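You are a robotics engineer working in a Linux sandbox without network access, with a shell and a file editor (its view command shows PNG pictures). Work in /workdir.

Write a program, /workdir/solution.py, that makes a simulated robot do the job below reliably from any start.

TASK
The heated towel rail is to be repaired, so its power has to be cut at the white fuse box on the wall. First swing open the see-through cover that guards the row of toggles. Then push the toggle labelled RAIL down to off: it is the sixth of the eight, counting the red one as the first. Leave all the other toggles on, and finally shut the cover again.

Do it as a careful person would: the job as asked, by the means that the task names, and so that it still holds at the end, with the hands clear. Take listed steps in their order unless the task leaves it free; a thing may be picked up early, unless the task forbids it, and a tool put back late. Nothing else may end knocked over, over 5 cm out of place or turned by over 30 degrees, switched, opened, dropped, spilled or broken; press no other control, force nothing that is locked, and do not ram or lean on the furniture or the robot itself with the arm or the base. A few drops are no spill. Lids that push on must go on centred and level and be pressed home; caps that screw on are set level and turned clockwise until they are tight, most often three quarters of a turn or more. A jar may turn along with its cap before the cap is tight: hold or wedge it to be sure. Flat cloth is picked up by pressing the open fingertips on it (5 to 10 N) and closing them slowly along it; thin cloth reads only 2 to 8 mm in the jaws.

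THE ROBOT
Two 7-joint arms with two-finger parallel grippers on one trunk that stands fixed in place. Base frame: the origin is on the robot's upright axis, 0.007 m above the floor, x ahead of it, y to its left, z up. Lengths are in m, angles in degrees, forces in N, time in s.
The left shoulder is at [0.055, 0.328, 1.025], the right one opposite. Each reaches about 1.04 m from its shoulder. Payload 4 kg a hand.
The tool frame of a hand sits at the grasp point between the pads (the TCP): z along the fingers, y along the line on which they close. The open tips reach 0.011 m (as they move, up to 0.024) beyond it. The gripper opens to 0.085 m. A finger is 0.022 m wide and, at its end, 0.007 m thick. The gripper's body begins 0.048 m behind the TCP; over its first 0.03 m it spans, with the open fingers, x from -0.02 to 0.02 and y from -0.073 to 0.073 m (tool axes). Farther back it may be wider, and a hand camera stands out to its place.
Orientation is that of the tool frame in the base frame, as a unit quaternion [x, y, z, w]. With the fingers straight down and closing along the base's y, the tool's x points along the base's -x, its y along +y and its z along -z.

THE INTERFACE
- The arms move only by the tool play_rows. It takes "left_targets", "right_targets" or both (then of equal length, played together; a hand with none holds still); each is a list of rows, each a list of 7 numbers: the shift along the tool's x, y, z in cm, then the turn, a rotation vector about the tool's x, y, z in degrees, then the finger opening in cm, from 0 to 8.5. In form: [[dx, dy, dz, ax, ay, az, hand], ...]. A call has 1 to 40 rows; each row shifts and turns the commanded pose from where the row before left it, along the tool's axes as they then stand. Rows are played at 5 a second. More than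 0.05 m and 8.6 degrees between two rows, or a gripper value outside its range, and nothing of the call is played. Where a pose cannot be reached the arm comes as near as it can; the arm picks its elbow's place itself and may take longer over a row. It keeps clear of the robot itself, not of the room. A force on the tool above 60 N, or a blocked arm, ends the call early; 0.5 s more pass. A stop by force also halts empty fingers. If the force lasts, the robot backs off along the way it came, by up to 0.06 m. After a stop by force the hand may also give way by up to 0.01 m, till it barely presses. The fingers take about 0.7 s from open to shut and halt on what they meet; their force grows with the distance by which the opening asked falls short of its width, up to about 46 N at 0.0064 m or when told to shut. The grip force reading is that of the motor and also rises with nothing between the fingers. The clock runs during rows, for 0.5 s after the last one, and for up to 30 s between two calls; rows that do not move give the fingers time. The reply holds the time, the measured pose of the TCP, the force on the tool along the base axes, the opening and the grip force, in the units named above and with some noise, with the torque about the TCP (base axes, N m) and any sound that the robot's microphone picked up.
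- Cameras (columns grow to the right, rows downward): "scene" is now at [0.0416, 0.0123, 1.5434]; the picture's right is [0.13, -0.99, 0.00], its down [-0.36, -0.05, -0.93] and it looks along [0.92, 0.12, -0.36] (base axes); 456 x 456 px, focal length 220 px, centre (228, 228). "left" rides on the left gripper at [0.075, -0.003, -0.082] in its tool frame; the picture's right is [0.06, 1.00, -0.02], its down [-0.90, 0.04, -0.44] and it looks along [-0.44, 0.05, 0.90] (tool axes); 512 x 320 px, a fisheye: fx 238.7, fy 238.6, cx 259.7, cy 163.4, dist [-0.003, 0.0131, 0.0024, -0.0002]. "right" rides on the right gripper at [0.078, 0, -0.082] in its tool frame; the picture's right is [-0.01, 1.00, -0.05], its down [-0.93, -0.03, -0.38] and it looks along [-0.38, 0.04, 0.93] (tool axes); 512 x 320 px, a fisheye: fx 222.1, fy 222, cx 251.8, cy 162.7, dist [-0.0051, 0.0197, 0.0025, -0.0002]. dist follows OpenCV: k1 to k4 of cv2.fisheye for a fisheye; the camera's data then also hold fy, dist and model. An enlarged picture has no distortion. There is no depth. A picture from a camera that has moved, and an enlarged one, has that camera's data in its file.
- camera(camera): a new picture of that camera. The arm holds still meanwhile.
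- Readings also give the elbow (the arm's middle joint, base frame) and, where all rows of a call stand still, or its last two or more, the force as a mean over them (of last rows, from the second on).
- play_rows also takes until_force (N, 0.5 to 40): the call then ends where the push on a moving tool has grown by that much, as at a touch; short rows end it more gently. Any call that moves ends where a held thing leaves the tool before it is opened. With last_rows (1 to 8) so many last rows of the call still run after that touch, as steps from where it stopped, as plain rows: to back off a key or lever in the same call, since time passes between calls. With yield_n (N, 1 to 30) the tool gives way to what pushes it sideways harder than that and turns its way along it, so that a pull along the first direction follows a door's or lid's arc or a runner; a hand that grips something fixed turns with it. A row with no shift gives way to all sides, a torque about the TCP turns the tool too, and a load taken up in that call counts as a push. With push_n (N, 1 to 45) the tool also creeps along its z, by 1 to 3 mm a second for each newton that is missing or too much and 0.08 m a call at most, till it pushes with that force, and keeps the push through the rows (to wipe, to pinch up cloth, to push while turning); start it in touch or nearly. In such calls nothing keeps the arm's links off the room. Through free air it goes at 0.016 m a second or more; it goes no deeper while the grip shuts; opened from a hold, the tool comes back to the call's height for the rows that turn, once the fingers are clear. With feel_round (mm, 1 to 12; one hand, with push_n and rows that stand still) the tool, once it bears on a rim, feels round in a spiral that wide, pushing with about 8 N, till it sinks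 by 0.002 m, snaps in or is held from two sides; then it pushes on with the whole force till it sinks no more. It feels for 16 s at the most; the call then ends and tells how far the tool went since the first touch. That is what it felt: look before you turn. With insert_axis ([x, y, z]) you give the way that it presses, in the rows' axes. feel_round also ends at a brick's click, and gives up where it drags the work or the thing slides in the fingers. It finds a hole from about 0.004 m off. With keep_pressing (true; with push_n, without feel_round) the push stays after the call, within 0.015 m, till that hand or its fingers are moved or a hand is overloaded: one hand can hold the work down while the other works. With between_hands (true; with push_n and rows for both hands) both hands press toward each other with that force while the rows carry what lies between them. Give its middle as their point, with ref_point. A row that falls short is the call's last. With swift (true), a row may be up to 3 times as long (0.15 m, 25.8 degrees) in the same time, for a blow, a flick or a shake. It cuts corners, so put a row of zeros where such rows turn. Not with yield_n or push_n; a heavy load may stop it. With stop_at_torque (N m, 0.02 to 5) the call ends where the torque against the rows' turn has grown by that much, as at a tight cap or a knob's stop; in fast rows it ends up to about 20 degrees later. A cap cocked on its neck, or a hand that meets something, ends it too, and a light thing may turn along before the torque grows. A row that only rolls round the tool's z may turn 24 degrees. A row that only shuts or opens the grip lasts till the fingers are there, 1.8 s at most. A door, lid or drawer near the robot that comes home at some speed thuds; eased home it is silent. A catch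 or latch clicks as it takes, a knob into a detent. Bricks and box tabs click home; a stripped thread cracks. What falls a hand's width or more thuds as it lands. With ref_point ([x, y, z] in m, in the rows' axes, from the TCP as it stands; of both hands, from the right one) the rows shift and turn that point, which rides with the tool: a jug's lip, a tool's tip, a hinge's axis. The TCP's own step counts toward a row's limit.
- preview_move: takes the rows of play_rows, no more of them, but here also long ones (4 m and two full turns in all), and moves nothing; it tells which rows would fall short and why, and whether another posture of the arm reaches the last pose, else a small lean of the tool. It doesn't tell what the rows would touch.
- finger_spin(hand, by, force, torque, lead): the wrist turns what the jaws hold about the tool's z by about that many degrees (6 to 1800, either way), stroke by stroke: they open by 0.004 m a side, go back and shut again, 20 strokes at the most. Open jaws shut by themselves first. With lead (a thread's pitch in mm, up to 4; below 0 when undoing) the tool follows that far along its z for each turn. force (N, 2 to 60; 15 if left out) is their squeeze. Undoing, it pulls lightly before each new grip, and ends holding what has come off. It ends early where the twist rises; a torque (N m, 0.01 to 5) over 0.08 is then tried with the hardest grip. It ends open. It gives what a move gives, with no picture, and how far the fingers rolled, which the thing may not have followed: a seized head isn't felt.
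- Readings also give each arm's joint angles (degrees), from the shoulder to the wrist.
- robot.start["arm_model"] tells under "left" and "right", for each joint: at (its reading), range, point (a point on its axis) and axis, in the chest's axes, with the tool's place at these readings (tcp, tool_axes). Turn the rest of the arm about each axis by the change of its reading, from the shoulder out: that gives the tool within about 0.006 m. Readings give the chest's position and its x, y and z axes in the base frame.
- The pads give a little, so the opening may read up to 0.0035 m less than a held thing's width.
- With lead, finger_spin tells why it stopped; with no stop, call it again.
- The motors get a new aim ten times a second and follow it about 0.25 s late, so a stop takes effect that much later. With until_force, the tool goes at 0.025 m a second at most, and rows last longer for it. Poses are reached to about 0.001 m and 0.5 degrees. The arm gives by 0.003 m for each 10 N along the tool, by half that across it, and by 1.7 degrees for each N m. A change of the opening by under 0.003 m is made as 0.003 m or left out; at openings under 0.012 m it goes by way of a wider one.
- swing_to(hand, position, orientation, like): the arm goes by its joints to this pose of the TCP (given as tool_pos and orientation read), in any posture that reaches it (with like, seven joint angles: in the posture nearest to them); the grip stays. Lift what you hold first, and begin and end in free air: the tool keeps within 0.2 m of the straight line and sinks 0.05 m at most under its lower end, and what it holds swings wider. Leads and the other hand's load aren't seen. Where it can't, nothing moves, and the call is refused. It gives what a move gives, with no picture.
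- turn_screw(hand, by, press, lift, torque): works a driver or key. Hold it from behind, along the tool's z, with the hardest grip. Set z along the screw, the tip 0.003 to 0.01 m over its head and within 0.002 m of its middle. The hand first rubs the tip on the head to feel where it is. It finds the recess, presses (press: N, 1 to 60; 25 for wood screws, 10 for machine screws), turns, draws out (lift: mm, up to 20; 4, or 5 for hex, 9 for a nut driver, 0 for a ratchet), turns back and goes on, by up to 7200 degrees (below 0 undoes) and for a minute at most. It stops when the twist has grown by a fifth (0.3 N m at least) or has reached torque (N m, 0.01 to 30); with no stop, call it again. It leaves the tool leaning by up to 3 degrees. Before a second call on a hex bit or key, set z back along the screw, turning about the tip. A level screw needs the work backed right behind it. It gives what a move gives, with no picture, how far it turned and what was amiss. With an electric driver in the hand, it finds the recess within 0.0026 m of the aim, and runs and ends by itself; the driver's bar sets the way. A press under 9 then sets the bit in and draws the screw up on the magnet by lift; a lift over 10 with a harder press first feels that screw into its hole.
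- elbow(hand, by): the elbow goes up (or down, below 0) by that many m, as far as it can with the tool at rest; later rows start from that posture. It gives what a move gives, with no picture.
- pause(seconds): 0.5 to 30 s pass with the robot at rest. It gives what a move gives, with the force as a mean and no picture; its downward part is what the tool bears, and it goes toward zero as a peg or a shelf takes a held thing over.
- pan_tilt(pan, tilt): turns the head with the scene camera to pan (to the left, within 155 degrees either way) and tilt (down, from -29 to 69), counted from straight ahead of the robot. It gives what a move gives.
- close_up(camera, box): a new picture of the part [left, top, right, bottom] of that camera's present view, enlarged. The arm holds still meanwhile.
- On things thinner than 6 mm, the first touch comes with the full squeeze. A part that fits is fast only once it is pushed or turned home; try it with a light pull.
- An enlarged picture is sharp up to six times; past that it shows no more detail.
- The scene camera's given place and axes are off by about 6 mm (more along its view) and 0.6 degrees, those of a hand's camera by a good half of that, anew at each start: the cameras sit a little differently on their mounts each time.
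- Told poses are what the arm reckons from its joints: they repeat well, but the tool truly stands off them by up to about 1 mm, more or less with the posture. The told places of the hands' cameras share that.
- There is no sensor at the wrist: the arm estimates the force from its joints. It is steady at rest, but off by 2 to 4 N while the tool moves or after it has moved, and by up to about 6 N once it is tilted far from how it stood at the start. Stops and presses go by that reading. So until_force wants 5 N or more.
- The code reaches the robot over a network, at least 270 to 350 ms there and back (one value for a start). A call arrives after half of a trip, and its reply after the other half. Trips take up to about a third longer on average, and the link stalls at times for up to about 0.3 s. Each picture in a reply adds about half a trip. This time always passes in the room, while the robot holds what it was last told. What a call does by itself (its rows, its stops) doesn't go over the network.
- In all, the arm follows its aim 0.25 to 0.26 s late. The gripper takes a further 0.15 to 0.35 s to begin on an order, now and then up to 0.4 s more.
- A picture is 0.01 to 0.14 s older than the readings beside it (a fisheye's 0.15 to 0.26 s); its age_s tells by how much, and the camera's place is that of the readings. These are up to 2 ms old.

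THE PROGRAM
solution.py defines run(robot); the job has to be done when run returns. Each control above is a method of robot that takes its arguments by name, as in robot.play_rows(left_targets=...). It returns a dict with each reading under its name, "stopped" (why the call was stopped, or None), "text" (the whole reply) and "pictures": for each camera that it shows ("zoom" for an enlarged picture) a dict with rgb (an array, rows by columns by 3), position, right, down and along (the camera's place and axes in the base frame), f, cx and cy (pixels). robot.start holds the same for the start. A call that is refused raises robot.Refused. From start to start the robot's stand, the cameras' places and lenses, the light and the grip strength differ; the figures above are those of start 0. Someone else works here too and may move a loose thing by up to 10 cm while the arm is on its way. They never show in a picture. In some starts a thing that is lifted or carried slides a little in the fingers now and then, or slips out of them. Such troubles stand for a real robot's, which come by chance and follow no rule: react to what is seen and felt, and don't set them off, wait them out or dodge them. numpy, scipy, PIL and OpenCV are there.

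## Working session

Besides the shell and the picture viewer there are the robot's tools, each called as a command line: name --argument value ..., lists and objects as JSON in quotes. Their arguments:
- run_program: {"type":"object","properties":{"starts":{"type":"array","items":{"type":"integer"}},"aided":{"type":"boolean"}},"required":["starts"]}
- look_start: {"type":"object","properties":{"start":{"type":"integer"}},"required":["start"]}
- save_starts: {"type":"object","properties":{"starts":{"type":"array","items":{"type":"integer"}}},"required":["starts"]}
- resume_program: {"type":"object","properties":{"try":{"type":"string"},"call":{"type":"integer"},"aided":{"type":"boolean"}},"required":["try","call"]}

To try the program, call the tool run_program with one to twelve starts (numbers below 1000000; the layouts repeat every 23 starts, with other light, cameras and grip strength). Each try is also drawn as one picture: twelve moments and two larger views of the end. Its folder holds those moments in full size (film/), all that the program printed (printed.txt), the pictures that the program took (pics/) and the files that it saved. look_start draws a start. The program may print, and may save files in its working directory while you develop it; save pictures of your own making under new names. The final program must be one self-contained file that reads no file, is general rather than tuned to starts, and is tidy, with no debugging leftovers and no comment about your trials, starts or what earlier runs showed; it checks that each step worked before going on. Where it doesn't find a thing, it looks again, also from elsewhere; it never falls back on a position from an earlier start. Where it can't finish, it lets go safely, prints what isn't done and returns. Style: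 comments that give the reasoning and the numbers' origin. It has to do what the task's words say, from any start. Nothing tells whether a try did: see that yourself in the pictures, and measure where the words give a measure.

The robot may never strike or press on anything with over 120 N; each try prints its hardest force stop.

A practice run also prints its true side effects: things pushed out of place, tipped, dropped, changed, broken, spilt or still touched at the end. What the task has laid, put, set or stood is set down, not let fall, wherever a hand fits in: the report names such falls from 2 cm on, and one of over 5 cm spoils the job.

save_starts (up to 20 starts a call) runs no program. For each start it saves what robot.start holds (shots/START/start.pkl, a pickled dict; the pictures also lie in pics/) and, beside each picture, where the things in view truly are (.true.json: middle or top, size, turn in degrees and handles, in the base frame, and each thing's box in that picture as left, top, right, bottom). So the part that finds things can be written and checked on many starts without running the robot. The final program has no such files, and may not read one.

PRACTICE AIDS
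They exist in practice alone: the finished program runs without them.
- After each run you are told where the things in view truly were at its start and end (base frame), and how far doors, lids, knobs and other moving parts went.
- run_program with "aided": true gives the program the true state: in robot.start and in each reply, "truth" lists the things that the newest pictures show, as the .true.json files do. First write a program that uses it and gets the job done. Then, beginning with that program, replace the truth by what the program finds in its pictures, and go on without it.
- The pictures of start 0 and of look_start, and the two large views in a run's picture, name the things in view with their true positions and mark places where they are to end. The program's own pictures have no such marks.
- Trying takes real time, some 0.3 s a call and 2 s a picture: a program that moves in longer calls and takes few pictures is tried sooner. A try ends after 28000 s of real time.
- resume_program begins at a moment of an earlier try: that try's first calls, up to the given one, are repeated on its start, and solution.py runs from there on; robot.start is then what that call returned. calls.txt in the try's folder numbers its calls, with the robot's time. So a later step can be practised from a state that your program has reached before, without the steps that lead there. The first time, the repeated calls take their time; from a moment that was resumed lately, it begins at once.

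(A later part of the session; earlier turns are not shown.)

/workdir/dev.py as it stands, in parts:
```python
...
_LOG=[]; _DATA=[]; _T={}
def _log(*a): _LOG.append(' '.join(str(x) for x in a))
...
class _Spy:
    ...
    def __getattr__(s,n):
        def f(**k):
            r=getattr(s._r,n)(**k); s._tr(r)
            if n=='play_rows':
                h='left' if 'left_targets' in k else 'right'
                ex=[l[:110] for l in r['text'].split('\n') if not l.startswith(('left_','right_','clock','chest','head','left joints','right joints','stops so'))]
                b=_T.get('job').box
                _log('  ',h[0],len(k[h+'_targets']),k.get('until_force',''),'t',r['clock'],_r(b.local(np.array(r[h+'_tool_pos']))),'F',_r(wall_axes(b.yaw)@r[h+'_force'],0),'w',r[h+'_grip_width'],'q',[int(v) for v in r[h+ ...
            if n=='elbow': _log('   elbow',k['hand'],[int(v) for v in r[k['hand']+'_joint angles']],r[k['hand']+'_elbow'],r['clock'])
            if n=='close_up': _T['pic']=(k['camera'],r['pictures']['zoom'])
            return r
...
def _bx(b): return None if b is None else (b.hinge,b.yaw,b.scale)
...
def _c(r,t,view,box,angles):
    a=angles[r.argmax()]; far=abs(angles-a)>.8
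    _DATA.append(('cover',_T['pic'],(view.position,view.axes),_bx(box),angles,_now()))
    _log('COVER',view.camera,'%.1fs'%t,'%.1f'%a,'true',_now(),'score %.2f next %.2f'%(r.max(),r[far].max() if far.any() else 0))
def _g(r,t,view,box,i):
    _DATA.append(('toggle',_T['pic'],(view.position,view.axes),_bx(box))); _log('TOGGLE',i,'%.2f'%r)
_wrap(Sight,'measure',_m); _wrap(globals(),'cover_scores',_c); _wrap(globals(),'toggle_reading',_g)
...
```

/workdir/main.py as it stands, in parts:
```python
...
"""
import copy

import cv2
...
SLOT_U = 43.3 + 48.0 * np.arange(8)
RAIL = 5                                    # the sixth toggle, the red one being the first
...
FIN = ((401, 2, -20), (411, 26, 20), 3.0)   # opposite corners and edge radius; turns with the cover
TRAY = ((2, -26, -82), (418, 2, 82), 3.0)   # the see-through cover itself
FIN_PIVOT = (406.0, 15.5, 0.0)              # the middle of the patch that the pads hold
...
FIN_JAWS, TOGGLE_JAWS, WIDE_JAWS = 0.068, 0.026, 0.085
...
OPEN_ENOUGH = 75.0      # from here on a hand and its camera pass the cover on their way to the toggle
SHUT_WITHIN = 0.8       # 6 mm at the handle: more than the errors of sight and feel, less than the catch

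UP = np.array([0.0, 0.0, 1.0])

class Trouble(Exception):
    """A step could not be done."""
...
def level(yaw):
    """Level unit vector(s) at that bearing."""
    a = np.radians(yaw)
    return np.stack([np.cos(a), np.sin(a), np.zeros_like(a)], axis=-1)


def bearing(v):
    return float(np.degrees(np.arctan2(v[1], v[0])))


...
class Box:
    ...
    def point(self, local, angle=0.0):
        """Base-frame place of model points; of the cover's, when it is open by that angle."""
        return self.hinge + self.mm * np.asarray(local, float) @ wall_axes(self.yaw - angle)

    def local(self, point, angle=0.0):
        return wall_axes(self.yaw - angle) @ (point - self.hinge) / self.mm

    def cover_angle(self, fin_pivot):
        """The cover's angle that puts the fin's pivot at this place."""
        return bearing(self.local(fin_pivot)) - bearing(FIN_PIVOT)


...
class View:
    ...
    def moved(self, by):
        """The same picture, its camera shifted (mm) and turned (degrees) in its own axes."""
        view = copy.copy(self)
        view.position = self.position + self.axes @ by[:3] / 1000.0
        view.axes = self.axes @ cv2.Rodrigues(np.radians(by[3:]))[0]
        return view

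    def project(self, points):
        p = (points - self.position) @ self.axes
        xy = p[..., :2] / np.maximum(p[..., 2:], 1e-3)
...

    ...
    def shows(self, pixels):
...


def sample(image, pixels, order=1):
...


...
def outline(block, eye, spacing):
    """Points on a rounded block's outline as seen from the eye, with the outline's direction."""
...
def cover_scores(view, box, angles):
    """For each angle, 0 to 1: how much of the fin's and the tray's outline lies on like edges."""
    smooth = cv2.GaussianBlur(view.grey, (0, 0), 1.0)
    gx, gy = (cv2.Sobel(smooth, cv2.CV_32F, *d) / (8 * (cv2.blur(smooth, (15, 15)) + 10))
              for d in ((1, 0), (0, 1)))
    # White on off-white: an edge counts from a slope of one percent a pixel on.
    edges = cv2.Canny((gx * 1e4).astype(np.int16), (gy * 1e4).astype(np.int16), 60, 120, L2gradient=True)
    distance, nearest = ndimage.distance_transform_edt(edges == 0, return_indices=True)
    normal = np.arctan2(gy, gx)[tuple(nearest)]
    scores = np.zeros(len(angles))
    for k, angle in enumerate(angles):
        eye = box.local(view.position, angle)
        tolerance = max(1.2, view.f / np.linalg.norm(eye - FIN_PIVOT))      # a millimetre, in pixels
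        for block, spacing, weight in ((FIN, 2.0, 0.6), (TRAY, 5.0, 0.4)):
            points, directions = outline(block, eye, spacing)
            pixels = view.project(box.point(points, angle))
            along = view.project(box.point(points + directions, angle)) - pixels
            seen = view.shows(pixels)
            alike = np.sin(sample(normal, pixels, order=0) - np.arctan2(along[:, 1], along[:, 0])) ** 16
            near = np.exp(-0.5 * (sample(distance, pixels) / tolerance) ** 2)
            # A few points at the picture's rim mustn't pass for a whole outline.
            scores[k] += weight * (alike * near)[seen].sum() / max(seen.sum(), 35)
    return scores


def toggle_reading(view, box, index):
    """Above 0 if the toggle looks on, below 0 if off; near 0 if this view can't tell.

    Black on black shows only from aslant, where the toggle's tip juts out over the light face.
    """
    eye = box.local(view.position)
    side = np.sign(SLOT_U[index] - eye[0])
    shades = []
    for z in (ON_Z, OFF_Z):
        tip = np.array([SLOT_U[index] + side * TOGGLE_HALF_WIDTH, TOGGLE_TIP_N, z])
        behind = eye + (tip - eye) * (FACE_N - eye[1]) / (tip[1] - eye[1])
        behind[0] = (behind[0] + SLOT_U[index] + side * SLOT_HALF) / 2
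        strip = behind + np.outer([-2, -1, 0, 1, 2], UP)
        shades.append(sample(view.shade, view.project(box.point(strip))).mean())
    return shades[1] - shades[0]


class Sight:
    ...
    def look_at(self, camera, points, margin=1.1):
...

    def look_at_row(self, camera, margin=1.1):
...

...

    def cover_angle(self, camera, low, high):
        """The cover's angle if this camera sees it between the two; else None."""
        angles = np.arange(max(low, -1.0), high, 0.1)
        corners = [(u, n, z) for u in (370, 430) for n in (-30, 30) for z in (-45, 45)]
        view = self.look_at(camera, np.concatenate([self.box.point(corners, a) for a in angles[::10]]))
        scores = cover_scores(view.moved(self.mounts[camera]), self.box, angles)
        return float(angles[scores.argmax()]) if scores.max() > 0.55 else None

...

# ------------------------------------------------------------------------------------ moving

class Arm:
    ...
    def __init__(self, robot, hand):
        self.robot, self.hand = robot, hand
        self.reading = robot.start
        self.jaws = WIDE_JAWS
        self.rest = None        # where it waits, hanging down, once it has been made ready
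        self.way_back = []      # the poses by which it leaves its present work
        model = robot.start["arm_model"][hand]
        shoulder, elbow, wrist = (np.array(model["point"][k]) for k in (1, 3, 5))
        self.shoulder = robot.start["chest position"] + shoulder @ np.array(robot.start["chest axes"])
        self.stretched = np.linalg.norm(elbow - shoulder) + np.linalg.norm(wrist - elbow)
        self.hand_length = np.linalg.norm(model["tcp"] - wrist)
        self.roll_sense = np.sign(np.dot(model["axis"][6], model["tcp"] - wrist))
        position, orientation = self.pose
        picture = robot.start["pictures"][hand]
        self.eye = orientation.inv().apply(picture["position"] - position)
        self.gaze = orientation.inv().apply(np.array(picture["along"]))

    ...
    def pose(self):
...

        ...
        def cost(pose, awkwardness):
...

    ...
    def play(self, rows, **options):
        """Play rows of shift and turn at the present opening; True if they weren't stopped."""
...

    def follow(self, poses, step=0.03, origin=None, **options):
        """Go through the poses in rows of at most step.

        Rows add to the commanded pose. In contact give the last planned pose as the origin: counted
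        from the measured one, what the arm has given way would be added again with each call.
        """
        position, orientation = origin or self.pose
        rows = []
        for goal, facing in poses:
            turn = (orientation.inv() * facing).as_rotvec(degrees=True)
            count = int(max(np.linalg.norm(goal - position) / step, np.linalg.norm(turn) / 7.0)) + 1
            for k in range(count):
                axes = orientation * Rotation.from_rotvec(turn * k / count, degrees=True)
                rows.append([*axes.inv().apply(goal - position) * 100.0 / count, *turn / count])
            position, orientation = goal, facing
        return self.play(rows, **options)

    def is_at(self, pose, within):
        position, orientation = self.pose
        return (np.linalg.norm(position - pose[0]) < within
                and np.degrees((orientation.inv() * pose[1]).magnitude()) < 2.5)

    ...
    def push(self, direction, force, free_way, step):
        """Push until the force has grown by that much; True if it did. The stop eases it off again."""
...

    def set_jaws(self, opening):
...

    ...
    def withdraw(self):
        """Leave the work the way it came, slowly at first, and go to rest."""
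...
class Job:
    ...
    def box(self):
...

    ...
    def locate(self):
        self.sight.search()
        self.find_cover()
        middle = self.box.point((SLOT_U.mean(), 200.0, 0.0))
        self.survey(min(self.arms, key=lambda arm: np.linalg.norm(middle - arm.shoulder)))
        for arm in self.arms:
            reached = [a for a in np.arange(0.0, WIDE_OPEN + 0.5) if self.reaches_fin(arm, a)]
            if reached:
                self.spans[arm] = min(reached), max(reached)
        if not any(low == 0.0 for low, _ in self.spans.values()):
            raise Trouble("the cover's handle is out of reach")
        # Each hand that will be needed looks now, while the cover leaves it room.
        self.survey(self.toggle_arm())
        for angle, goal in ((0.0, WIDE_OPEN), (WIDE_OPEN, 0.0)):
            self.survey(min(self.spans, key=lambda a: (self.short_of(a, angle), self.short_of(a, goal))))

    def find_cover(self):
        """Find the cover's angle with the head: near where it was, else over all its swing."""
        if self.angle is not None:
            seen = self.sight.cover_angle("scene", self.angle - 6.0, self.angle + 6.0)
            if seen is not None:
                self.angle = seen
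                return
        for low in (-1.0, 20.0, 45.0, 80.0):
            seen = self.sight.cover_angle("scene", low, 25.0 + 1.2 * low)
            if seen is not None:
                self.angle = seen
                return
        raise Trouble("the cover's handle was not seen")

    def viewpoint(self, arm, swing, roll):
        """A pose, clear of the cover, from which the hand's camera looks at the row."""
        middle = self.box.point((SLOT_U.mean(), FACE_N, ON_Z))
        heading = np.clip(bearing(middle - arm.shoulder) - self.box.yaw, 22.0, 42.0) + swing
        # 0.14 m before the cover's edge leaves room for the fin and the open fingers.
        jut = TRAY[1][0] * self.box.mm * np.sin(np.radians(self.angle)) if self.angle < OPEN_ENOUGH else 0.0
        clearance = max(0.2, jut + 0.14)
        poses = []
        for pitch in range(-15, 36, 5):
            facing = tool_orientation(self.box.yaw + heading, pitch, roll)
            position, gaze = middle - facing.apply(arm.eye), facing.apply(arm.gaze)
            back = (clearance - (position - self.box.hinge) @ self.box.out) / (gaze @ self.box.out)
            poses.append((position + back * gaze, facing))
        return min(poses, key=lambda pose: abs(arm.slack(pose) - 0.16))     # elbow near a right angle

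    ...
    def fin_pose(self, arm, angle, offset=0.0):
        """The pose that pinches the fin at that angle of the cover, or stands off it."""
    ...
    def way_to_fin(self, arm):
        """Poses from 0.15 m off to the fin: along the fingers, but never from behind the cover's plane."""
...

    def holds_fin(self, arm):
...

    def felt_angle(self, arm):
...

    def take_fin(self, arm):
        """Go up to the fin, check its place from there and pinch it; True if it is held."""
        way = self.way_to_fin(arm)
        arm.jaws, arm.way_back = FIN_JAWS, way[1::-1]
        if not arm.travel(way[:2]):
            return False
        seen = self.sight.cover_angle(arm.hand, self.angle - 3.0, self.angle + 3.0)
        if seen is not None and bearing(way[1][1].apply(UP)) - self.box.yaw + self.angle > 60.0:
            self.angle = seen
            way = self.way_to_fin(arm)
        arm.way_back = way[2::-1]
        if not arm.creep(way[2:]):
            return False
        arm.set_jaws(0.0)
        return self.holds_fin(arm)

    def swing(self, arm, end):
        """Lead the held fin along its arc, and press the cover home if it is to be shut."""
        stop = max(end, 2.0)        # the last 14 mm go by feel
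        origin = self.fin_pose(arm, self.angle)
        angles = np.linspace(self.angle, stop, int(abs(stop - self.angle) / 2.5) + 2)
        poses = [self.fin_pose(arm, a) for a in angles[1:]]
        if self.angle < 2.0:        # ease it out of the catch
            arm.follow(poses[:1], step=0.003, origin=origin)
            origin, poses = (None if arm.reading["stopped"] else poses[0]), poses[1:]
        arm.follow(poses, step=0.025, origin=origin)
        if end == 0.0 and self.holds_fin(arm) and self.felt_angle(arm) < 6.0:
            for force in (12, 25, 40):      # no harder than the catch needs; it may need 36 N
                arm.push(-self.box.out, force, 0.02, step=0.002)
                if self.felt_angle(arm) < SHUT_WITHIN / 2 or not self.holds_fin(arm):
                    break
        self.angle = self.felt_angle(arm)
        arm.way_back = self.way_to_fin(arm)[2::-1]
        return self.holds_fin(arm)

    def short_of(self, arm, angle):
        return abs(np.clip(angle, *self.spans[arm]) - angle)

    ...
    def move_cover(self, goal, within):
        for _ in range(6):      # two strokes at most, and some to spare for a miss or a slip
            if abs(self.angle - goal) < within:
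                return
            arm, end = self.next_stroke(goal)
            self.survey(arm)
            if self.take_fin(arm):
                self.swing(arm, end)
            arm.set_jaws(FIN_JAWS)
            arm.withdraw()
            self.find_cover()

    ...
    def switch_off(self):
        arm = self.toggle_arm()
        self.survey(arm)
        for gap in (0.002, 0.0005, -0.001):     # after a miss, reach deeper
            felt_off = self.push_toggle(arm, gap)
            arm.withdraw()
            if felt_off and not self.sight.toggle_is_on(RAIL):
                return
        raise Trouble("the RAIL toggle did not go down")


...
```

```bash
cd /workdir && python3 - <<'E'
s=open('main.py').read()
def rep(a,b):
    global s
    assert s.count(a)==1,(s.count(a),a)
    s=s.replace(a,b)
def between(a,b,new):
    global s
    i=s.index(a); j=s.index(b,i) if b else len(s)
    s=s[:i]+new+s[j:]
between('''    scores = np.zeros(len(angles))
''','''def toggle_reading''','''    # Away from the slots the fit is good to about 3 mm: so far the outline may slide, at a small cost.
    slides = np.array([(right, down) for right in range(-3, 4) for down in range(-3, 4)])
    discount = 1.0 - 0.012 * (slides ** 2).sum(axis=1)
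    scores = []
    for angle in angles:
        eye = box.local(view.position, angle)
        pixels_per_mm = view.f / np.linalg.norm(eye - FIN_PIVOT)
        score = 0.0
        for block, spacing, weight in ((FIN, 2.0, 0.6), (TRAY, 5.0, 0.4)):
            points, directions = outline(block, eye, spacing)
            pixels = view.project(box.point(points, angle))
            along = view.project(box.point(points + directions, angle)) - pixels
            seen = view.shows(pixels)
            pixels, along = pixels[seen] + pixels_per_mm * slides[:, None], along[seen]
            alike = np.sin(sample(normal, pixels, order=0) - np.arctan2(along[:, 1], along[:, 0])) ** 16
            near = np.exp(-0.5 * (sample(distance, pixels) / max(1.2, 0.8 * pixels_per_mm)) ** 2)
            # A few points at the picture's rim mustn't pass for a whole outline.
            score = score + weight * (alike * near).sum(axis=1) / max(seen.sum(), 35)
        scores.append((score * discount).max())
    return np.array(scores)


''')
between('''    def cover_angle(self, camera''','''# ------------------------------------------------------------------------------------ moving''','''    def match_cover(self, camera, low, high):
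        """The (score, angle) at which the cover fits this camera's picture best, between two angles."""
        angles = np.arange(max(low, -1.0), high, 0.1)
        corners = [(u, n, z) for u in (370, 430) for n in (-30, 30) for z in (-45, 45)]
        view = self.look_at(camera, np.concatenate([self.box.point(corners, a) for a in angles[::10]]))
        scores = cover_scores(view.moved(self.mounts[camera]), self.box, angles)
        return float(scores.max()), float(angles[scores.argmax()])

    def toggles(self):
        """For each toggle, as the head sees it: 1 if plainly on, -1 if plainly off, else 0."""
        view = self.look_at_row("scene").moved(self.mounts["scene"])
        readings = np.array([toggle_reading(view, self.box, k) for k in range(len(SLOT_U))])
        return np.sign(readings) * (np.abs(readings) > 0.25)


''')
rep('''        self.rest = None        # where''','''        self.aim = None         # where the last move was to end, if it wasn't stopped
        self.rest = None        # where''')
between('''    def follow(self''','''    def is_at''','''    def follow(self, poses, step=0.03, loaded=False, **options):
        """Go through the poses in rows of at most step; True if they weren't stopped.

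        Rows add to the commanded pose. Under load they are counted from the last aim: counted from
        the measured pose, what the arm has given way would be added again with each call.
        """
        position, orientation = self.aim if loaded and self.aim else self.pose
        rows = []
        for goal, facing in poses:
            turn = (orientation.inv() * facing).as_rotvec(degrees=True)
            count = int(max(np.linalg.norm(goal - position) / step, np.linalg.norm(turn) / 7.0)) + 1
            for k in range(count):
                axes = orientation * Rotation.from_rotvec(turn * k / count, degrees=True)
                rows.append([*axes.inv().apply(goal - position) * 100.0 / count, *turn / count])
            position, orientation = goal, facing
        self.aim = poses[-1] if self.play(rows, **options) else None
        return self.aim is not None

''')
between('''    def find_cover(self):''','''    def viewpoint''','''    def see_cover(self):
        """The cover's angle as the head sees it: where it is expected, else wherever it fits best."""
        expected = (-1.0, 25.0) if self.angle is None else (self.angle - 5.0, self.angle + 5.0)
        score, angle = self.sight.match_cover("scene", *expected)
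        if score > SURE_MATCH:
            return angle
        # Clutter may fit nearly as well as a cover seen from behind, so the expected place gets a lead.
        score, angle = max((score + 0.1, angle), *(self.sight.match_cover("scene", *part)
                                                   for part in ((-1, 25), (22, 50), (47, 78), (75, 112))))
        if score < FAIR_MATCH:
            raise Trouble("the cover's handle was not seen")
        return angle

''')
rep('''        self.find_cover()
        middle''','''        self.angle = self.see_cover()
        middle''')
rep('''UP = np.array''','''# Of the cover's outline, clutter such as the breakers' rims accounts for up to a half.
FAIR_MATCH, SURE_MATCH = 0.5, 0.58

UP = np.array''')
rep('''        seen = self.sight.cover_angle(arm.hand, self.angle - 3.0, self.angle + 3.0)
        if seen is not None and bearing(way[1][1].apply(UP)) - self.box.yaw + self.angle > 60.0:
            self.angle = seen
            way = self.way_to_fin(arm)
''','''        # The hand's camera tells the angle only where the fin's path runs across its view.
        if bearing(way[1][1].apply(UP)) - self.box.yaw + self.angle > 55.0:
            score, angle = self.sight.match_cover(arm.hand, self.angle - 4.0, self.angle + 4.0)
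            if score > FAIR_MATCH:
                self.angle = angle
                way = self.way_to_fin(arm)
''')
between('''    def swing(self''','''    def short_of''','''    def lead(self, arm, end):
        """Lead the held fin along its arc; True if it is still held."""
        stages = [(a, 0.025) for a in np.linspace(self.angle, end, int(abs(end - self.angle) / 25.0) + 2)[1:]]
        if self.angle < NEARLY_SHUT:        # ease it out of the catch
            stages.insert(0, (NEARLY_SHUT, 0.003))
        angle, wider = self.angle, 0.0
        for stop, step in stages:
            angles = np.linspace(angle, stop, int(abs(stop - angle) / 2.5) + 2)[1:]
            outward = level(self.box.yaw - angles - 90.0)
            poses = [self.fin_pose(arm, a, wider * r) for a, r in zip(angles, outward)]
            arm.follow(poses, step, loaded=True)
            if not self.holds_fin(arm) or abs(self.felt_angle(arm) - stop) > 8.0:
                return False
            # The fin rolls a little between the pads; what the arm gives way tells the arc's true radius.
            angle, wider = stop, np.clip(wider + (arm.pose[0] - poses[-1][0]) @ outward[-1], -0.015, 0.015)
        return True

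    def swing(self, arm, end):
        """Take the held cover to that angle, pressing it home if it is to be shut; True if still held."""
        held = self.lead(arm, max(end, NEARLY_SHUT))
        if held and end == 0.0:
            for force in (12, 25, 40):      # no harder than the catch needs; it may need 36 N
                arm.push(-self.box.out, force, 0.025, step=0.002)
                if "click" in arm.reading["text"]:
                    break
        arm.follow([arm.pose], loaded=True)     # slacken, or the arm would flick the cover as it lets go
        self.angle = self.felt_angle(arm)
        arm.way_back = self.way_to_fin(arm)[2::-1]
        return held

''')
rep('''            if self.take_fin(arm):
                self.swing(arm, end)
''','''            led = self.take_fin(arm) and self.swing(arm, end)
''')
rep('''            self.find_cover()
''','''            seen = self.see_cover()
            # A cover that stands out from the wall is felt better than it is seen, unless it has moved since.
            if not led or end == 0.0 or abs(seen - self.angle) > 4.5:
                self.angle = seen
''')
rep('''SHUT_WITHIN = 0.8 ''','''NEARLY_SHUT = 2.5       # the last 18 mm, round the catch, go slowly
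SHUT_WITHIN = 0.8 ''')
between('''            if felt_off and not self.sight''',None,'''            seen = self.sight.toggles()
            if seen[RAIL] < 0 or (felt_off and seen[RAIL] == 0):
                if (np.delete(seen, RAIL) < 0).any():
                    print("Another toggle looks to be off as well.")
                return
        raise Trouble("the RAIL toggle did not go down")

    def let_go(self):
        """Release the fin, if it is held, and take both hands clear."""
        for arm in self.arms:
            if arm.jaws == 0.0:
                arm.set_jaws(FIN_JAWS)
                self.angle = self.felt_angle(arm)
                arm.way_back = self.way_to_fin(arm)[2::-1]
            arm.withdraw()


def run(robot):
    job = Job(robot)
    steps = [("find the fuse box", job.locate), ("open the cover", job.open_cover),
             ("switch RAIL off", job.switch_off), ("shut the cover", job.shut_cover)]
    for k, (_, step) in enumerate(steps):
        try:
            step()
        except (Trouble, robot.Refused) as trouble:
            print(f"Stopped: {trouble}. Not done: {', '.join(name for name, _ in steps[k:])}.")
            with contextlib.suppress(Trouble, robot.Refused):
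                job.let_go()
            return
    print("Done: RAIL is off and the cover is shut.")
''')
rep("import copy\n","import contextlib\nimport copy\n")
open('main.py','w').write(s)
d=open('dev.py').read()
d=d.replace("far=abs(angles-a)>.8","far=abs(angles-a)>2")
d=d.replace("""    _DATA.append(('toggle',_T['pic'],(view.position,view.axes),_bx(box))); _log('TOGGLE',i,'%.2f'%r)""","""    if i==0: _DATA.append(('toggle',_T['pic'],(view.position,view.axes),_bx(box))); _log('TOGGLE')
    _LOG[-1]+=' %.2f'%r""")
d=d.replace("            if n=='elbow'","            if 'click' in r['text'] and 'keys' not in _T: _T['keys']=1; _log('KEYS',[(k,r[k]) for k in r if k not in s.start],r['text'].count('click'))\n            if n=='elbow'")
open('dev.py','w').write(d)
E
cat main.py dev.py > solution.py; python3 -c "import solution"
```

```text
(no output)
```

run_program --starts '[11,2,4,19,21,3]' --aided true

```text
start 11: the program ran to its end; ended at 228 s after 113 calls; force stops 0; side effects: none; picture: runs/010_start11/film.png
truly, at the start (base frame, m): fuse box cover middle [0.936, -0.205, 1.522], turned to 0.0 degrees (shut 0.0, open 110.0); shoe dryer timer middle [0.59, -0.383, 0.829], turned to 0.0 degrees (shut 0.0, open 180.0); wind-up torch switch middle [0.676, -0.451, 0.87], slid to 0.0 (shut 0.0, open 0.015)
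truly, at the end (base frame, m): fuse box cover middle [0.936, -0.205, 1.522], turned to -0.0 degrees (shut 0.0, open 110.0); towel rail breaker middle [0.903, -0.269, 1.495], slid to -0.0 (shut 0.0, open 0.015); shoe dryer timer middle [0.59, -0.383, 0.829], turned to 0.0 degrees (shut 0.0, open 180.0); wind-up torch switch middle [0.676, -0.451, 0.87], slid to 0.0 (shut 0.0, open 0.015)
truly, parts that move: fuse box cover turns from 0 (shut) to 110 (open) degrees: 0 at the start, 0 to 94.2 on the way, -0 at the end; shoe dryer timer turns from 0 (shut) to 180 (open) degrees: 0 at the start, 0 to 0 on the way, 0 at the end; wind-up torch switch slides from 0 (shut) to 15 (open) mm: 0 at the start, 0 to 0 on the way, 0 at the end; towel rail breaker slides from 0 (shut) to 15 (open) mm: 14.8 at the start, -0 to 14.8 on the way, -0 at the end; store sockets breaker slides from 0 (shut) to 15 (open) mm: 14.8 at the start, 14.8 to 14.8 on the way, 14.8 at the end; boiler breaker slides from 0 (shut) to 15 (open) mm: 14.8 at the start, 14.8 to 14.8 on the way, 14.8 at the end; laundry breaker slides from 0 (shut) to 15 (open) mm: 14.8 at the start, 14.8 to 14.8 on the way, 14.8 at the end; bench sockets breaker slides from 0 (shut) to 15 (open) mm: 14.8 at the start, 14.8 to 14.8 on the way, 14.8 at the end
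Done: RAIL is off and the cover is shut.

start 2: the program ran to its end; ended at 204 s after 95 calls; force stops 0; side effects: none; picture: runs/010_start2/film.png
truly, at the start (base frame, m): fuse box cover middle [0.867, -0.124, 1.542], turned to 14.4 degrees (shut 0.0, open 110.0); shoe dryer timer middle [0.529, -0.298, 0.84], turned to 0.0 degrees (shut 0.0, open 180.0); wind-up torch switch middle [0.605, -0.379, 0.881], slid to 0.0 (shut 0.0, open 0.015); key safe door middle [0.564, -0.479, 1.434], turned to 0.0 degrees (shut 0.0, open 110.0); wind-up torch middle [0.639, -0.415, 0.852], turned -137.0 degrees; torch crank middle [0.672, -0.45, 0.892], turned to 0.0 degrees (shut 0.0, open 360.0)
truly, at the end (base frame, m): fuse box cover middle [0.902, -0.17, 1.542], turned to -0.0 degrees (shut 0.0, open 110.0); towel rail breaker middle [0.859, -0.23, 1.515], slid to -0.0 (shut 0.0, open 0.015); shoe dryer timer middle [0.529, -0.298, 0.84], turned to 0.0 degrees (shut 0.0, open 180.0); wind-up torch switch middle [0.605, -0.379, 0.881], slid to 0.0 (shut 0.0, open 0.015)
truly, parts that move: fuse box cover turns from 0 (shut) to 110 (open) degrees: 14.4 at the start, -0 to 93.8 on the way, -0 at the end; shoe dryer timer turns from 0 (shut) to 180 (open) degrees: 0 at the start, 0 to 0 on the way, 0 at the end; wind-up torch switch slides from 0 (shut) to 15 (open) mm: 0 at the start, 0 to 0 on the way, 0 at the end; key safe door turns from 0 (shut) to 110 (open) degrees: 0 at the start, 0 to 0 on the way, 0 at the end; torch crank turns from 0 (shut) to 360 (open) degrees: 0 at the start, 0 to 0 on the way, 0 at the end; towel rail breaker slides from 0 (shut) to 15 (open) mm: 15 at the start, -0 to 15 on the way, -0 at the end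; boiler breaker slides from 0 (shut) to 15 (open) mm: 15 at the start, 15 to 15 on the way, 15 at the end; store sockets breaker slides from 0 (shut) to 15 (open) mm: 15 at the start, 15 to 15 on the way, 15 at the end
Done: RAIL is off and the cover is shut.

start 4: the program ran to its end; ended at 77 s after 39 calls; force stops 0; side effects: none; picture: runs/010_start4/film.png
truly, at the start (base frame, m): fuse box cover middle [0.832, -0.032, 1.499], turned to 15.0 degrees (shut 0.0, open 110.0); key safe door middle [0.514, -0.36, 1.394], turned to 0.0 degrees (shut 0.0, open 110.0); wind-up torch switch middle [0.561, -0.266, 0.853], slid to 0.0 (shut 0.0, open 0.015); torch crank middle [0.621, -0.34, 0.864], turned to 0.0 degrees (shut 0.0, open 360.0); shoe dryer timer middle [0.491, -0.182, 0.813], turned to 0.0 degrees (shut 0.0, open 180.0); wind-up torch middle [0.591, -0.303, 0.825], turned -140.0 degrees; key safe middle wheel middle [0.513, -0.356, 1.529], turned to 0.0 degrees (shut 0.0, open 324.0); key safe left wheel middle [0.569, -0.309, 1.529], turned to 0.0 degrees (shut 0.0, open 324.0)
truly, at the end (base frame, m): fuse box cover middle [0.832, -0.032, 1.499], turned to 15.0 degrees (shut 0.0, open 110.0); towel rail breaker middle [0.818, -0.137, 1.488], slid to 0.0147 (shut 0.0, open 0.015); key safe door middle [0.514, -0.36, 1.394], turned to 0.0 degrees (shut 0.0, open 110.0); key safe middle wheel middle [0.513, -0.356, 1.529], turned to 0.0 degrees (shut 0.0, open 324.0); key safe right wheel middle [0.456, -0.402, 1.529], turned to 0.0 degrees (shut 0.0, open 324.0); boiler breaker middle [0.74, -0.201, 1.488], slid to 0.0147 (shut 0.0, open 0.015)
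truly, parts that move: fuse box cover turns from 0 (shut) to 110 (open) degrees: 15 at the start, 15 to 15 on the way, 15 at the end; key safe door turns from 0 (shut) to 110 (open) degrees: 0 at the start, 0 to 0 on the way, 0 at the end; wind-up torch switch slides from 0 (shut) to 15 (open) mm: 0 at the start, 0 to 0 on the way, 0 at the end; torch crank turns from 0 (shut) to 360 (open) degrees: 0 at the start, 0 to 0 on the way, 0 at the end; shoe dryer timer turns from 0 (shut) to 180 (open) degrees: 0 at the start, 0 to 0 on the way, 0 at the end; key safe middle wheel turns from 0 (shut) to 324 (open) degrees: 0 at the start, 0 to 0 on the way, 0 at the end; key safe left wheel turns from 0 (shut) to 324 (open) degrees: 0 at the start, 0 to 0 on the way, 0 at the end; store sockets breaker slides from 0 (shut) to 15 (open) mm: 14.7 at the start, 14.7 to 14.7 on the way, 14.7 at the end
Stopped: the right arm did not get back to its rest. Not done: find the fuse box, open the cover, switch RAIL off, shut the cover.

start 19: the program ran to its end; ended at 228 s after 108 calls; force stops 0; side effects: none; picture: runs/010_start19/film.png
truly, at the start (base frame, m): fuse box cover middle [0.944, -0.136, 1.482], turned to 0.0 degrees (shut 0.0, open 110.0); key safe door middle [0.604, -0.413, 1.378], turned to 0.0 degrees (shut 0.0, open 110.0); wind-up torch switch middle [0.648, -0.32, 0.848], slid to 0.0 (shut 0.0, open 0.014); shoe dryer timer middle [0.58, -0.238, 0.808], turned to 0.0 degrees (shut 0.0, open 180.0); torch crank middle [0.709, -0.391, 0.859], turned to 0.0 degrees (shut 0.0, open 360.0); wind-up torch middle [0.679, -0.356, 0.82], turned -140.0 degrees; key safe right wheel middle [0.547, -0.455, 1.511], turned to 0.0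 degrees (shut 0.0, open 324.0)
truly, at the end (base frame, m): fuse box cover middle [0.944, -0.136, 1.482], turned to -0.0 degrees (shut 0.0, open 110.0); towel rail breaker middle [0.899, -0.19, 1.456], slid to -0.0 (shut 0.0, open 0.014); key safe door middle [0.604, -0.413, 1.378], turned to 0.0 degrees (shut 0.0, open 110.0); shoe dryer timer middle [0.58, -0.238, 0.808], turned to 0.0 degrees (shut 0.0, open 180.0); wind-up torch switch middle [0.648, -0.32, 0.848], slid to 0.0 (shut 0.0, open 0.014)
truly, parts that move: fuse box cover turns from 0 (shut) to 110 (open) degrees: 0 at the start, 0 to 88.9 on the way, -0 at the end; key safe door turns from 0 (shut) to 110 (open) degrees: 0 at the start, 0 to 0 on the way, 0 at the end; wind-up torch switch slides from 0 (shut) to 14 (open) mm: 0 at the start, 0 to 0 on the way, 0 at the end; shoe dryer timer turns from 0 (shut) to 180 (open) degrees: 0 at the start, 0 to 0 on the way, 0 at the end; torch crank turns from 0 (shut) to 360 (open) degrees: 0 at the start, 0 to 0 on the way, 0 at the end; key safe right wheel turns from 0 (shut) to 324 (open) degrees: 0 at the start, 0 to 0 on the way, 0 at the end; towel rail breaker slides from 0 (shut) to 14 (open) mm: 14.4 at the start, -0 to 14.4 on the way, -0 at the end; store sockets breaker slides from 0 (shut) to 14 (open) mm: 14.4 at the start, 14.4 to 14.4 on the way, 14.4 at the end
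Done: RAIL is off and the cover is shut.

start 21: the program ran to its end; ended at 219 s after 95 calls; force stops 0; side effects: boiler mode was changed; picture: runs/010_start21/film.png
truly, at the start (base frame, m): fuse box cover middle [0.92, -0.113, 1.497], turned to 10.0 degrees (shut 0.0, open 110.0); key safe door middle [0.596, -0.422, 1.392], turned to 0.0 degrees (shut 0.0, open 110.0); shoe dryer timer middle [0.573, -0.246, 0.816], turned to 0.0 degrees (shut 0.0, open 180.0); wind-up torch switch middle [0.642, -0.329, 0.856], slid to 0.0 (shut 0.0, open 0.015); wind-up torch middle [0.673, -0.366, 0.828], turned -140.0 degrees; torch crank middle [0.703, -0.402, 0.867], turned to -0.0 degrees (shut 0.0, open 360.0); key safe right wheel middle [0.539, -0.464, 1.526], turned to 0.0 degrees (shut 0.0, open 324.0)
truly, at the end (base frame, m): fuse box cover middle [0.92, -0.113, 1.497], turned to 10.0 degrees (shut 0.0, open 110.0); towel rail breaker middle [0.897, -0.2, 1.486], slid to 0.0145 (shut 0.0, open 0.015); key safe door middle [0.596, -0.422, 1.392], turned to 0.0 degrees (shut 0.0, open 110.0); shoe dryer timer middle [0.573, -0.246, 0.816], turned to 0.0 degrees (shut 0.0, open 180.0); wind-up torch switch middle [0.642, -0.329, 0.856], slid to 0.0 (shut 0.0, open 0.015); wind-up torch middle [0.673, -0.366, 0.828], turned -140.0 degrees; torch crank middle [0.703, -0.402, 0.867], turned to -0.0 degrees (shut 0.0, open 360.0)
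truly, parts that move: fuse box cover turns from 0 (shut) to 110 (open) degrees: 10 at the start, 10 to 10 on the way, 10 at the end; key safe door turns from 0 (shut) to 110 (open) degrees: 0 at the start, 0 to 0 on the way, 0 at the end; shoe dryer timer turns from 0 (shut) to 180 (open) degrees: 0 at the start, 0 to 0 on the way, 0 at the end; wind-up torch switch slides from 0 (shut) to 15 (open) mm: 0 at the start, 0 to 0 on the way, 0 at the end; torch crank turns from 0 (shut) to 360 (open) degrees: -0 at the start, -0 to -0 on the way, -0 at the end; key safe right wheel turns from 0 (shut) to 324 (open) degrees: 0 at the start, 0 to 0 on the way, 0 at the end; towel rail breaker slides from 0 (shut) to 15 (open) mm: 14.5 at the start, 14.5 to 14.5 on the way, 14.5 at the end; laundry breaker slides from 0 (shut) to 15 (open) mm: 14.5 at the start, 14.5 to 14.5 on the way, 14.5 at the end
Stopped: the cover opened by only 10 degrees. Not done: open the cover, switch RAIL off, shut the cover.

start 3: the program ran to its end; ended at 37 s after 23 calls; force stops 0; side effects: none; picture: runs/010_start3/film.png
truly, at the start (base frame, m): fuse box cover middle [0.883, -0.155, 1.322], turned to 0.0 degrees (shut 0.0, open 110.0); key safe door middle [0.571, -0.398, 1.229], turned to 0.0 degrees (shut 0.0, open 110.0); key safe middle wheel middle [0.569, -0.394, 1.348], turned to 0.0 degrees (shut 0.0, open 324.0); key safe left wheel middle [0.62, -0.353, 1.348], turned to 0.0 degrees (shut 0.0, open 324.0)
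truly, at the end (base frame, m): fuse box cover middle [0.883, -0.155, 1.322], turned to 0.0 degrees (shut 0.0, open 110.0); towel rail breaker middle [0.842, -0.203, 1.312], slid to 0.013 (shut 0.0, open 0.013); gas boiler mode dial middle [0.178, -0.47, 1.165], turned to 60.0 degrees (shut 0.0, open 120.0); key safe door middle [0.571, -0.398, 1.229], turned to 0.0 degrees (shut 0.0, open 110.0); gas boiler hot water dial middle [0.106, -0.528, 1.165], turned to 60.0 degrees (shut 0.0, open 120.0); key safe left wheel middle [0.62, -0.353, 1.348], turned to 0.0 degrees (shut 0.0, open 324.0)
truly, parts that move: fuse box cover turns from 0 (shut) to 110 (open) degrees: 0 at the start, 0 to 0 on the way, 0 at the end; key safe door turns from 0 (shut) to 110 (open) degrees: 0 at the start, 0 to 0 on the way, 0 at the end; key safe middle wheel turns from 0 (shut) to 324 (open) degrees: 0 at the start, 0 to 0 on the way, 0 at the end; key safe left wheel turns from 0 (shut) to 324 (open) degrees: 0 at the start, 0 to 0 on the way, 0 at the end; towel rail breaker slides from 0 (shut) to 13 (open) mm: 13 at the start, 13 to 13 on the way, 13 at the end; boiler breaker slides from 0 (shut) to 13 (open) mm: 13 at the start, 13 to 13 on the way, 13 at the end; store sockets breaker slides from 0 (shut) to 13 (open) mm: 13 at the start, 13 to 13 on the way, 13 at the end; laundry breaker slides from 0 (shut) to 13 (open) mm: 13 at the start, 13 to 13 on the way, 13 at the end
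Stopped: the right arm did not get back to its rest. Not done: find the fuse box, open the cover, switch RAIL off, shut the cover.
```

```bash
cd /workdir && for s in 3 4; do echo == $s; grep -v '^   l ' runs/010_start$s/log.txt | cut -c1-235 | sed 's/MEASURE \(.*\) mount.*err/M \1/' | head -32; done
```

```text
== 3
M scene True 0.2s n 89 scale 0.900 fin [10.1, 16.5, 0.8] hinge [24.4, 16.5, 0.8]
COVER scene 0.5s -0.3 true 0.0 score 0.81 next 0.37
   r 4  t 5.0 [766.5, 278.2, -214.9] F [1.0, 0.0, -2.0] w 0.0852 q [104, 26, 128, 98, -20, 97, -155] el [930, 584, 85] 0.0 0.013
   r 18  t 10.2 [766.1, 277.6, -215.7] F [-2.0, 0.0, -2.0] w 0.0852 q [165, 8, 160, 98, -2, 89, 85] el [1059, 467, 131] 0.0 0.013
   r 1  t 11.3 [765.7, 278.1, -214.5] F [-1.0, 0.0, -2.0] w 0.0852 q [164, 8, 160, 98, -3, 89, 86] el [1059, 468, 131] 0.0 0.013
   r 16  t 16.0 [297.7, 220.2, 23.4] F [-2.0, 0.0, -3.0] w 0.0852 q [90, 41, 88, 78, 14, 22, 34] el [831, 640, 14] 0.0 0.013
M right True 1.0s n 96 scale 0.928 fin [-4.4, -3.2, -3.0] hinge [-2.2, -2.7, -3.0]
   r 7  t 20.2 [448.4, 215.5, 171.4] F [-4.0, -0.0, -1.0] w 0.0852 q [138, 11, 129, 79, -7, 28, 42] el [1029, 509, 126] 0.0 0.013
M right True 0.2s n 93 scale 0.925 fin [-3.3, -1.6, 1.2] hinge [0.3, -2.4, 1.2]
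   r 10  t 24.1 [238.6, 214.9, -71.5] F [-1.0, 2.0, -3.0] w 0.0852 q [66, 99, 130, 62, -18, 37, -20] el [626, 600, -403] 0.0 0.013
M right True 0.2s n 72 scale 0.924 fin [-1.7, -0.3, 0.2] hinge [2.3, -1.1, 0.2]
   r 12  t 28.6 [390.2, 217.4, -0.8] F [-4.0, 0.0, -2.0] w 0.0852 q [105, 8, 80, 95, 53, 20, 65] el [990, 472, 127] 0.0 0.013
M right True 0.2s n 67 scale 0.926 fin [-1.3, -0.1, -0.1] hinge [1.8, 0.4, -0.1]
   r 14  t 34.1 [706.7, 286.4, -176.7] F [-1.0, -0.0, -2.0] w 0.0852 q [104, -17, 54, 94, 27, 91, 47] el [1073, 280, 113] 0.0 0.013 the right upper arm leant on something, up to 67 N hardest press of base, trunk or arm so far: 66 N sto
   r 3  t 36.4 [749.0, 293.2, -199.6] F [-1.0, -2.0, -2.0] w 0.0852 q [99, -18, 54, 97, 20, 93, 47] el [1090, 279, 111] 0.0 0.013 the right upper arm leant on something, up to 62 N hardest press of base, trunk or arm so far: 66 N stopp
== 4
M scene True 0.2s n 88 scale 0.900 fin [60.3, 74.8, -0.4] hinge [119.0, 76.5, -0.4]
COVER scene 0.5s 15.0 true 15.0 score 0.65 next 0.52
M left True 0.4s n 96 scale 1.068 fin [3.1, -9.7, 0.8] hinge [-3.3, -9.4, 0.8]
M left True 0.2s n 89 scale 1.054 fin [-1.6, -3.1, 1.8] hinge [-2.3, -0.4, 1.8]
M left True 0.2s n 72 scale 1.049 fin [-1.5, -0.3, 0.9] hinge [-0.3, 2.5, 0.9]
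M left True 0.2s n 72 scale 1.048 fin [-1.4, -0.1, 1.0] hinge [0.2, 1.3, 1.0]
   elbow left [-26, 0, -25, 90, 0, 88, -89] [0.0579, 0.3359, 1.446] 33.7
   r 5  t 36.5 [730.9, 239.3, -354.8] F [0.0, -3.0, 1.0] w 0.0852 q [109, 31, 133, 101, -22, 100, -156] el [870, 500, -114] 15.0 0.0147
   r 19  t 41.7 [730.4, 238.9, -354.3] F [-1.0, -1.0, 1.0] w 0.0852 q [175, 10, 162, 100, -3, 90, 77] el [1000, 368, -59] 15.0 0.0147
   r 1  t 42.7 [730.5, 238.8, -354.5] F [-0.0, -2.0, 0.0] w 0.0852 q [175, 10, 162, 100, -3, 90, 77] el [1000, 368, -59] 15.0 0.0147
   r 18  t 50.4 [266.0, 243.6, -180.3] F [0.0, -5.0, 0.0] w 0.0852 q [66, 108, 158, 77, -72, 32, 45] el [611, 458, -585] 15.0 0.0147
M right True 0.2s n 71 scale 1.045 fin [-1.9, -0.3, 1.0] hinge [0.7, 1.1, 1.0]
   r 11  t 54.7 [456.8, 242.7, 66.9] F [-1.0, -4.0, -0.0] w 0.0852 q [100, 48, 148, 77, -86, 55, 74] el [796, 559, -188] 15.0 0.0147
M right True 0.2s n 95 scale 1.045 fin [-2.1, -1.0, 0.9] hinge [0.5, 0.5, 0.9]
   r 11  t 59.9 [214.3, 242.3, -112.3] F [-0.0, -4.0, -1.0] w 0.0852 q [58, 85, 164, 25, -44, 64, -12] el [574, 418, -424] 15.0 0.0147
M right True 0.3s n 72 scale 1.046 fin [-2.0, -1.2, 0.9] hinge [0.2, 0.4, 0.9]
   r 12  t 70.0 [418.1, 242.5, -54.5] F [-0.0, -5.0, 1.0] w 0.0852 q [109, 1, 54, 79, 68, 51, 60] el [946, 317, -52] 15.0 0.0147
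M right True 0.3s n 72 scale 1.048 fin [-1.6, -0.8, -0.1] hinge [-0.1, 0.3, -0.1]
   r 16  t 74.7 [557.8, 257.9, -194.0] F [-1.0, -3.0, 1.0] w 0.0852 q [110, -4, 44, 80, 45, 87, 51] el [960, 276, -51] 15.0 0.0147 the right upper arm leant on something, up to 60 N hardest press of base, trunk or arm so far: 57 N stop
   r 9  t 77.0 [587.6, 272.0, -229.8] F [1.0, -2.0, 0.0] w 0.0852 q [109, -4, 43, 81, 38, 91, 47] el [961, 275, -51] 15.0 0.0147 the right upper arm leant on something, up to 63 N hardest press of base, trunk or arm so far: 62 N stoppe
```

```bash
cd /workdir && grep -v '^   l ' runs/010_start21/log.txt | cut -c1-235 | sed 's/MEASURE \(.*\) mount.*err/M \1/' | head -32
```

```text
M scene True 0.2s n 94 scale 0.900 fin [58.6, 79.0, 11.0] hinge [114.0, 74.2, 11.0]
COVER scene 0.5s 10.0 true 10.0 score 0.68 next 0.45
M left True 0.3s n 72 scale 1.032 fin [2.0, -0.3, 0.9] hinge [5.6, -2.6, 0.9]
M left True 0.2s n 61 scale 1.038 fin [-0.8, -0.5, 1.2] hinge [0.7, -2.6, 1.2]
M left True 0.2s n 72 scale 1.037 fin [-1.2, 0.1, 0.7] hinge [0.7, -1.6, 0.7]
M left True 0.2s n 72 scale 1.039 fin [-0.4, -0.4, 0.1] hinge [0.4, -1.0, 0.1]
   elbow left [-75, 9, -85, 89, -170, -89, 79] [0.0661, 0.3961, 1.441] 39.5
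   r 2  t 41.8 [754.1, 240.1, -353.9] F [1.0, -1.0, -0.0] w 0.0851 q [95, 19, 119, 95, -16, 93, -155] el [893, 509, -74] 10.0 0.0145
   r 19  t 47.2 [754.3, 240.5, -353.6] F [-0.0, -0.0, 1.0] w 0.0851 q [140, 5, 145, 95, -3, 89, 94] el [976, 447, -52] 10.0 0.0145
   r 1  t 48.3 [754.3, 240.4, -354.6] F [-0.0, -2.0, 0.0] w 0.0851 q [140, 5, 144, 95, -3, 89, 94] el [975, 443, -51] 10.0 0.0145
   r 19  t 55.7 [281.1, 207.9, -138.7] F [3.0, -6.0, 5.0] w 0.0851 q [70, 86, 120, 79, -125, 0, 122] el [628, 594, -438] 10.0 0.0145
M right True 0.2s n 72 scale 1.040 fin [-0.4, -0.5, 0.1] hinge [0.2, -1.1, 0.1]
   r 9  t 59.8 [438.1, 208.8, 49.1] F [2.0, -4.0, 3.0] w 0.0851 q [94, 32, 124, 78, -87, 37, 93] el [841, 574, -116] 10.0 0.0145
M right True 0.2s n 92 scale 1.039 fin [-0.5, -0.2, 0.0] hinge [0.5, -0.5, 0.0]
   r 10  t 65.0 [224.0, 205.0, -107.2] F [3.0, -6.0, 5.0] w 0.0851 q [48, 86, 161, 29, -45, 53, -15] el [581, 445, -433] 10.0 0.0145
M right True 0.3s n 72 scale 1.038 fin [-0.8, -0.4, 0.1] hinge [0.5, -0.5, 0.1]
   r 12  t 70.0 [404.5, 209.2, -40.2] F [2.0, -4.0, 3.0] w 0.0851 q [92, 9, 72, 74, 24, 27, 96] el [934, 452, -55] 10.0 0.0145
M right True 0.3s n 72 scale 1.037 fin [-0.9, -0.5, 0.3] hinge [0.9, -0.8, 0.3]
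   r 17  t 75.8 [755.7, 242.4, -353.8] F [0.0, -0.0, -0.0] w 0.0851 q [100, -24, 64, 95, 22, 95, 53] el [1055, 257, -83] 10.0 0.0145 the right upper arm leant on something, up to 34 N hardest press of base, trunk or arm so far: 34 N
   elbow right [64, -7, 52, 95, 6, 89, 77] [0.045, -0.3809, 1.4421] 78.3
SPANS 3.8s {'left': [10.0, 89.0], 'right': [0.0, 52.0]}
TAKE left False
   elbow left [-73, 6, -79, 89, -173, -88, 84] [0.062, 0.3739, 1.4428] 100.8
COVER scene 0.2s 10.0 true 10.0 score 0.72 next 0.44
TAKE left False
   elbow left [-73, 7, -79, 89, -173, -89, 83] [0.063, 0.3769, 1.4431] 125.3
COVER scene 0.2s 10.0 true 10.0 score 0.71 next 0.43
TAKE left False
   elbow left [-72, 4, -76, 90, -175, -88, 86] [0.059, 0.3609, 1.4451] 148.7
COVER scene 0.2s 10.0 true 10.0 score 0.72 next 0.44
TAKE left False
   elbow left [-71, 4, -74, 89, -175, -89, 86] [0.0602, 0.36, 1.4447] 171.3
```

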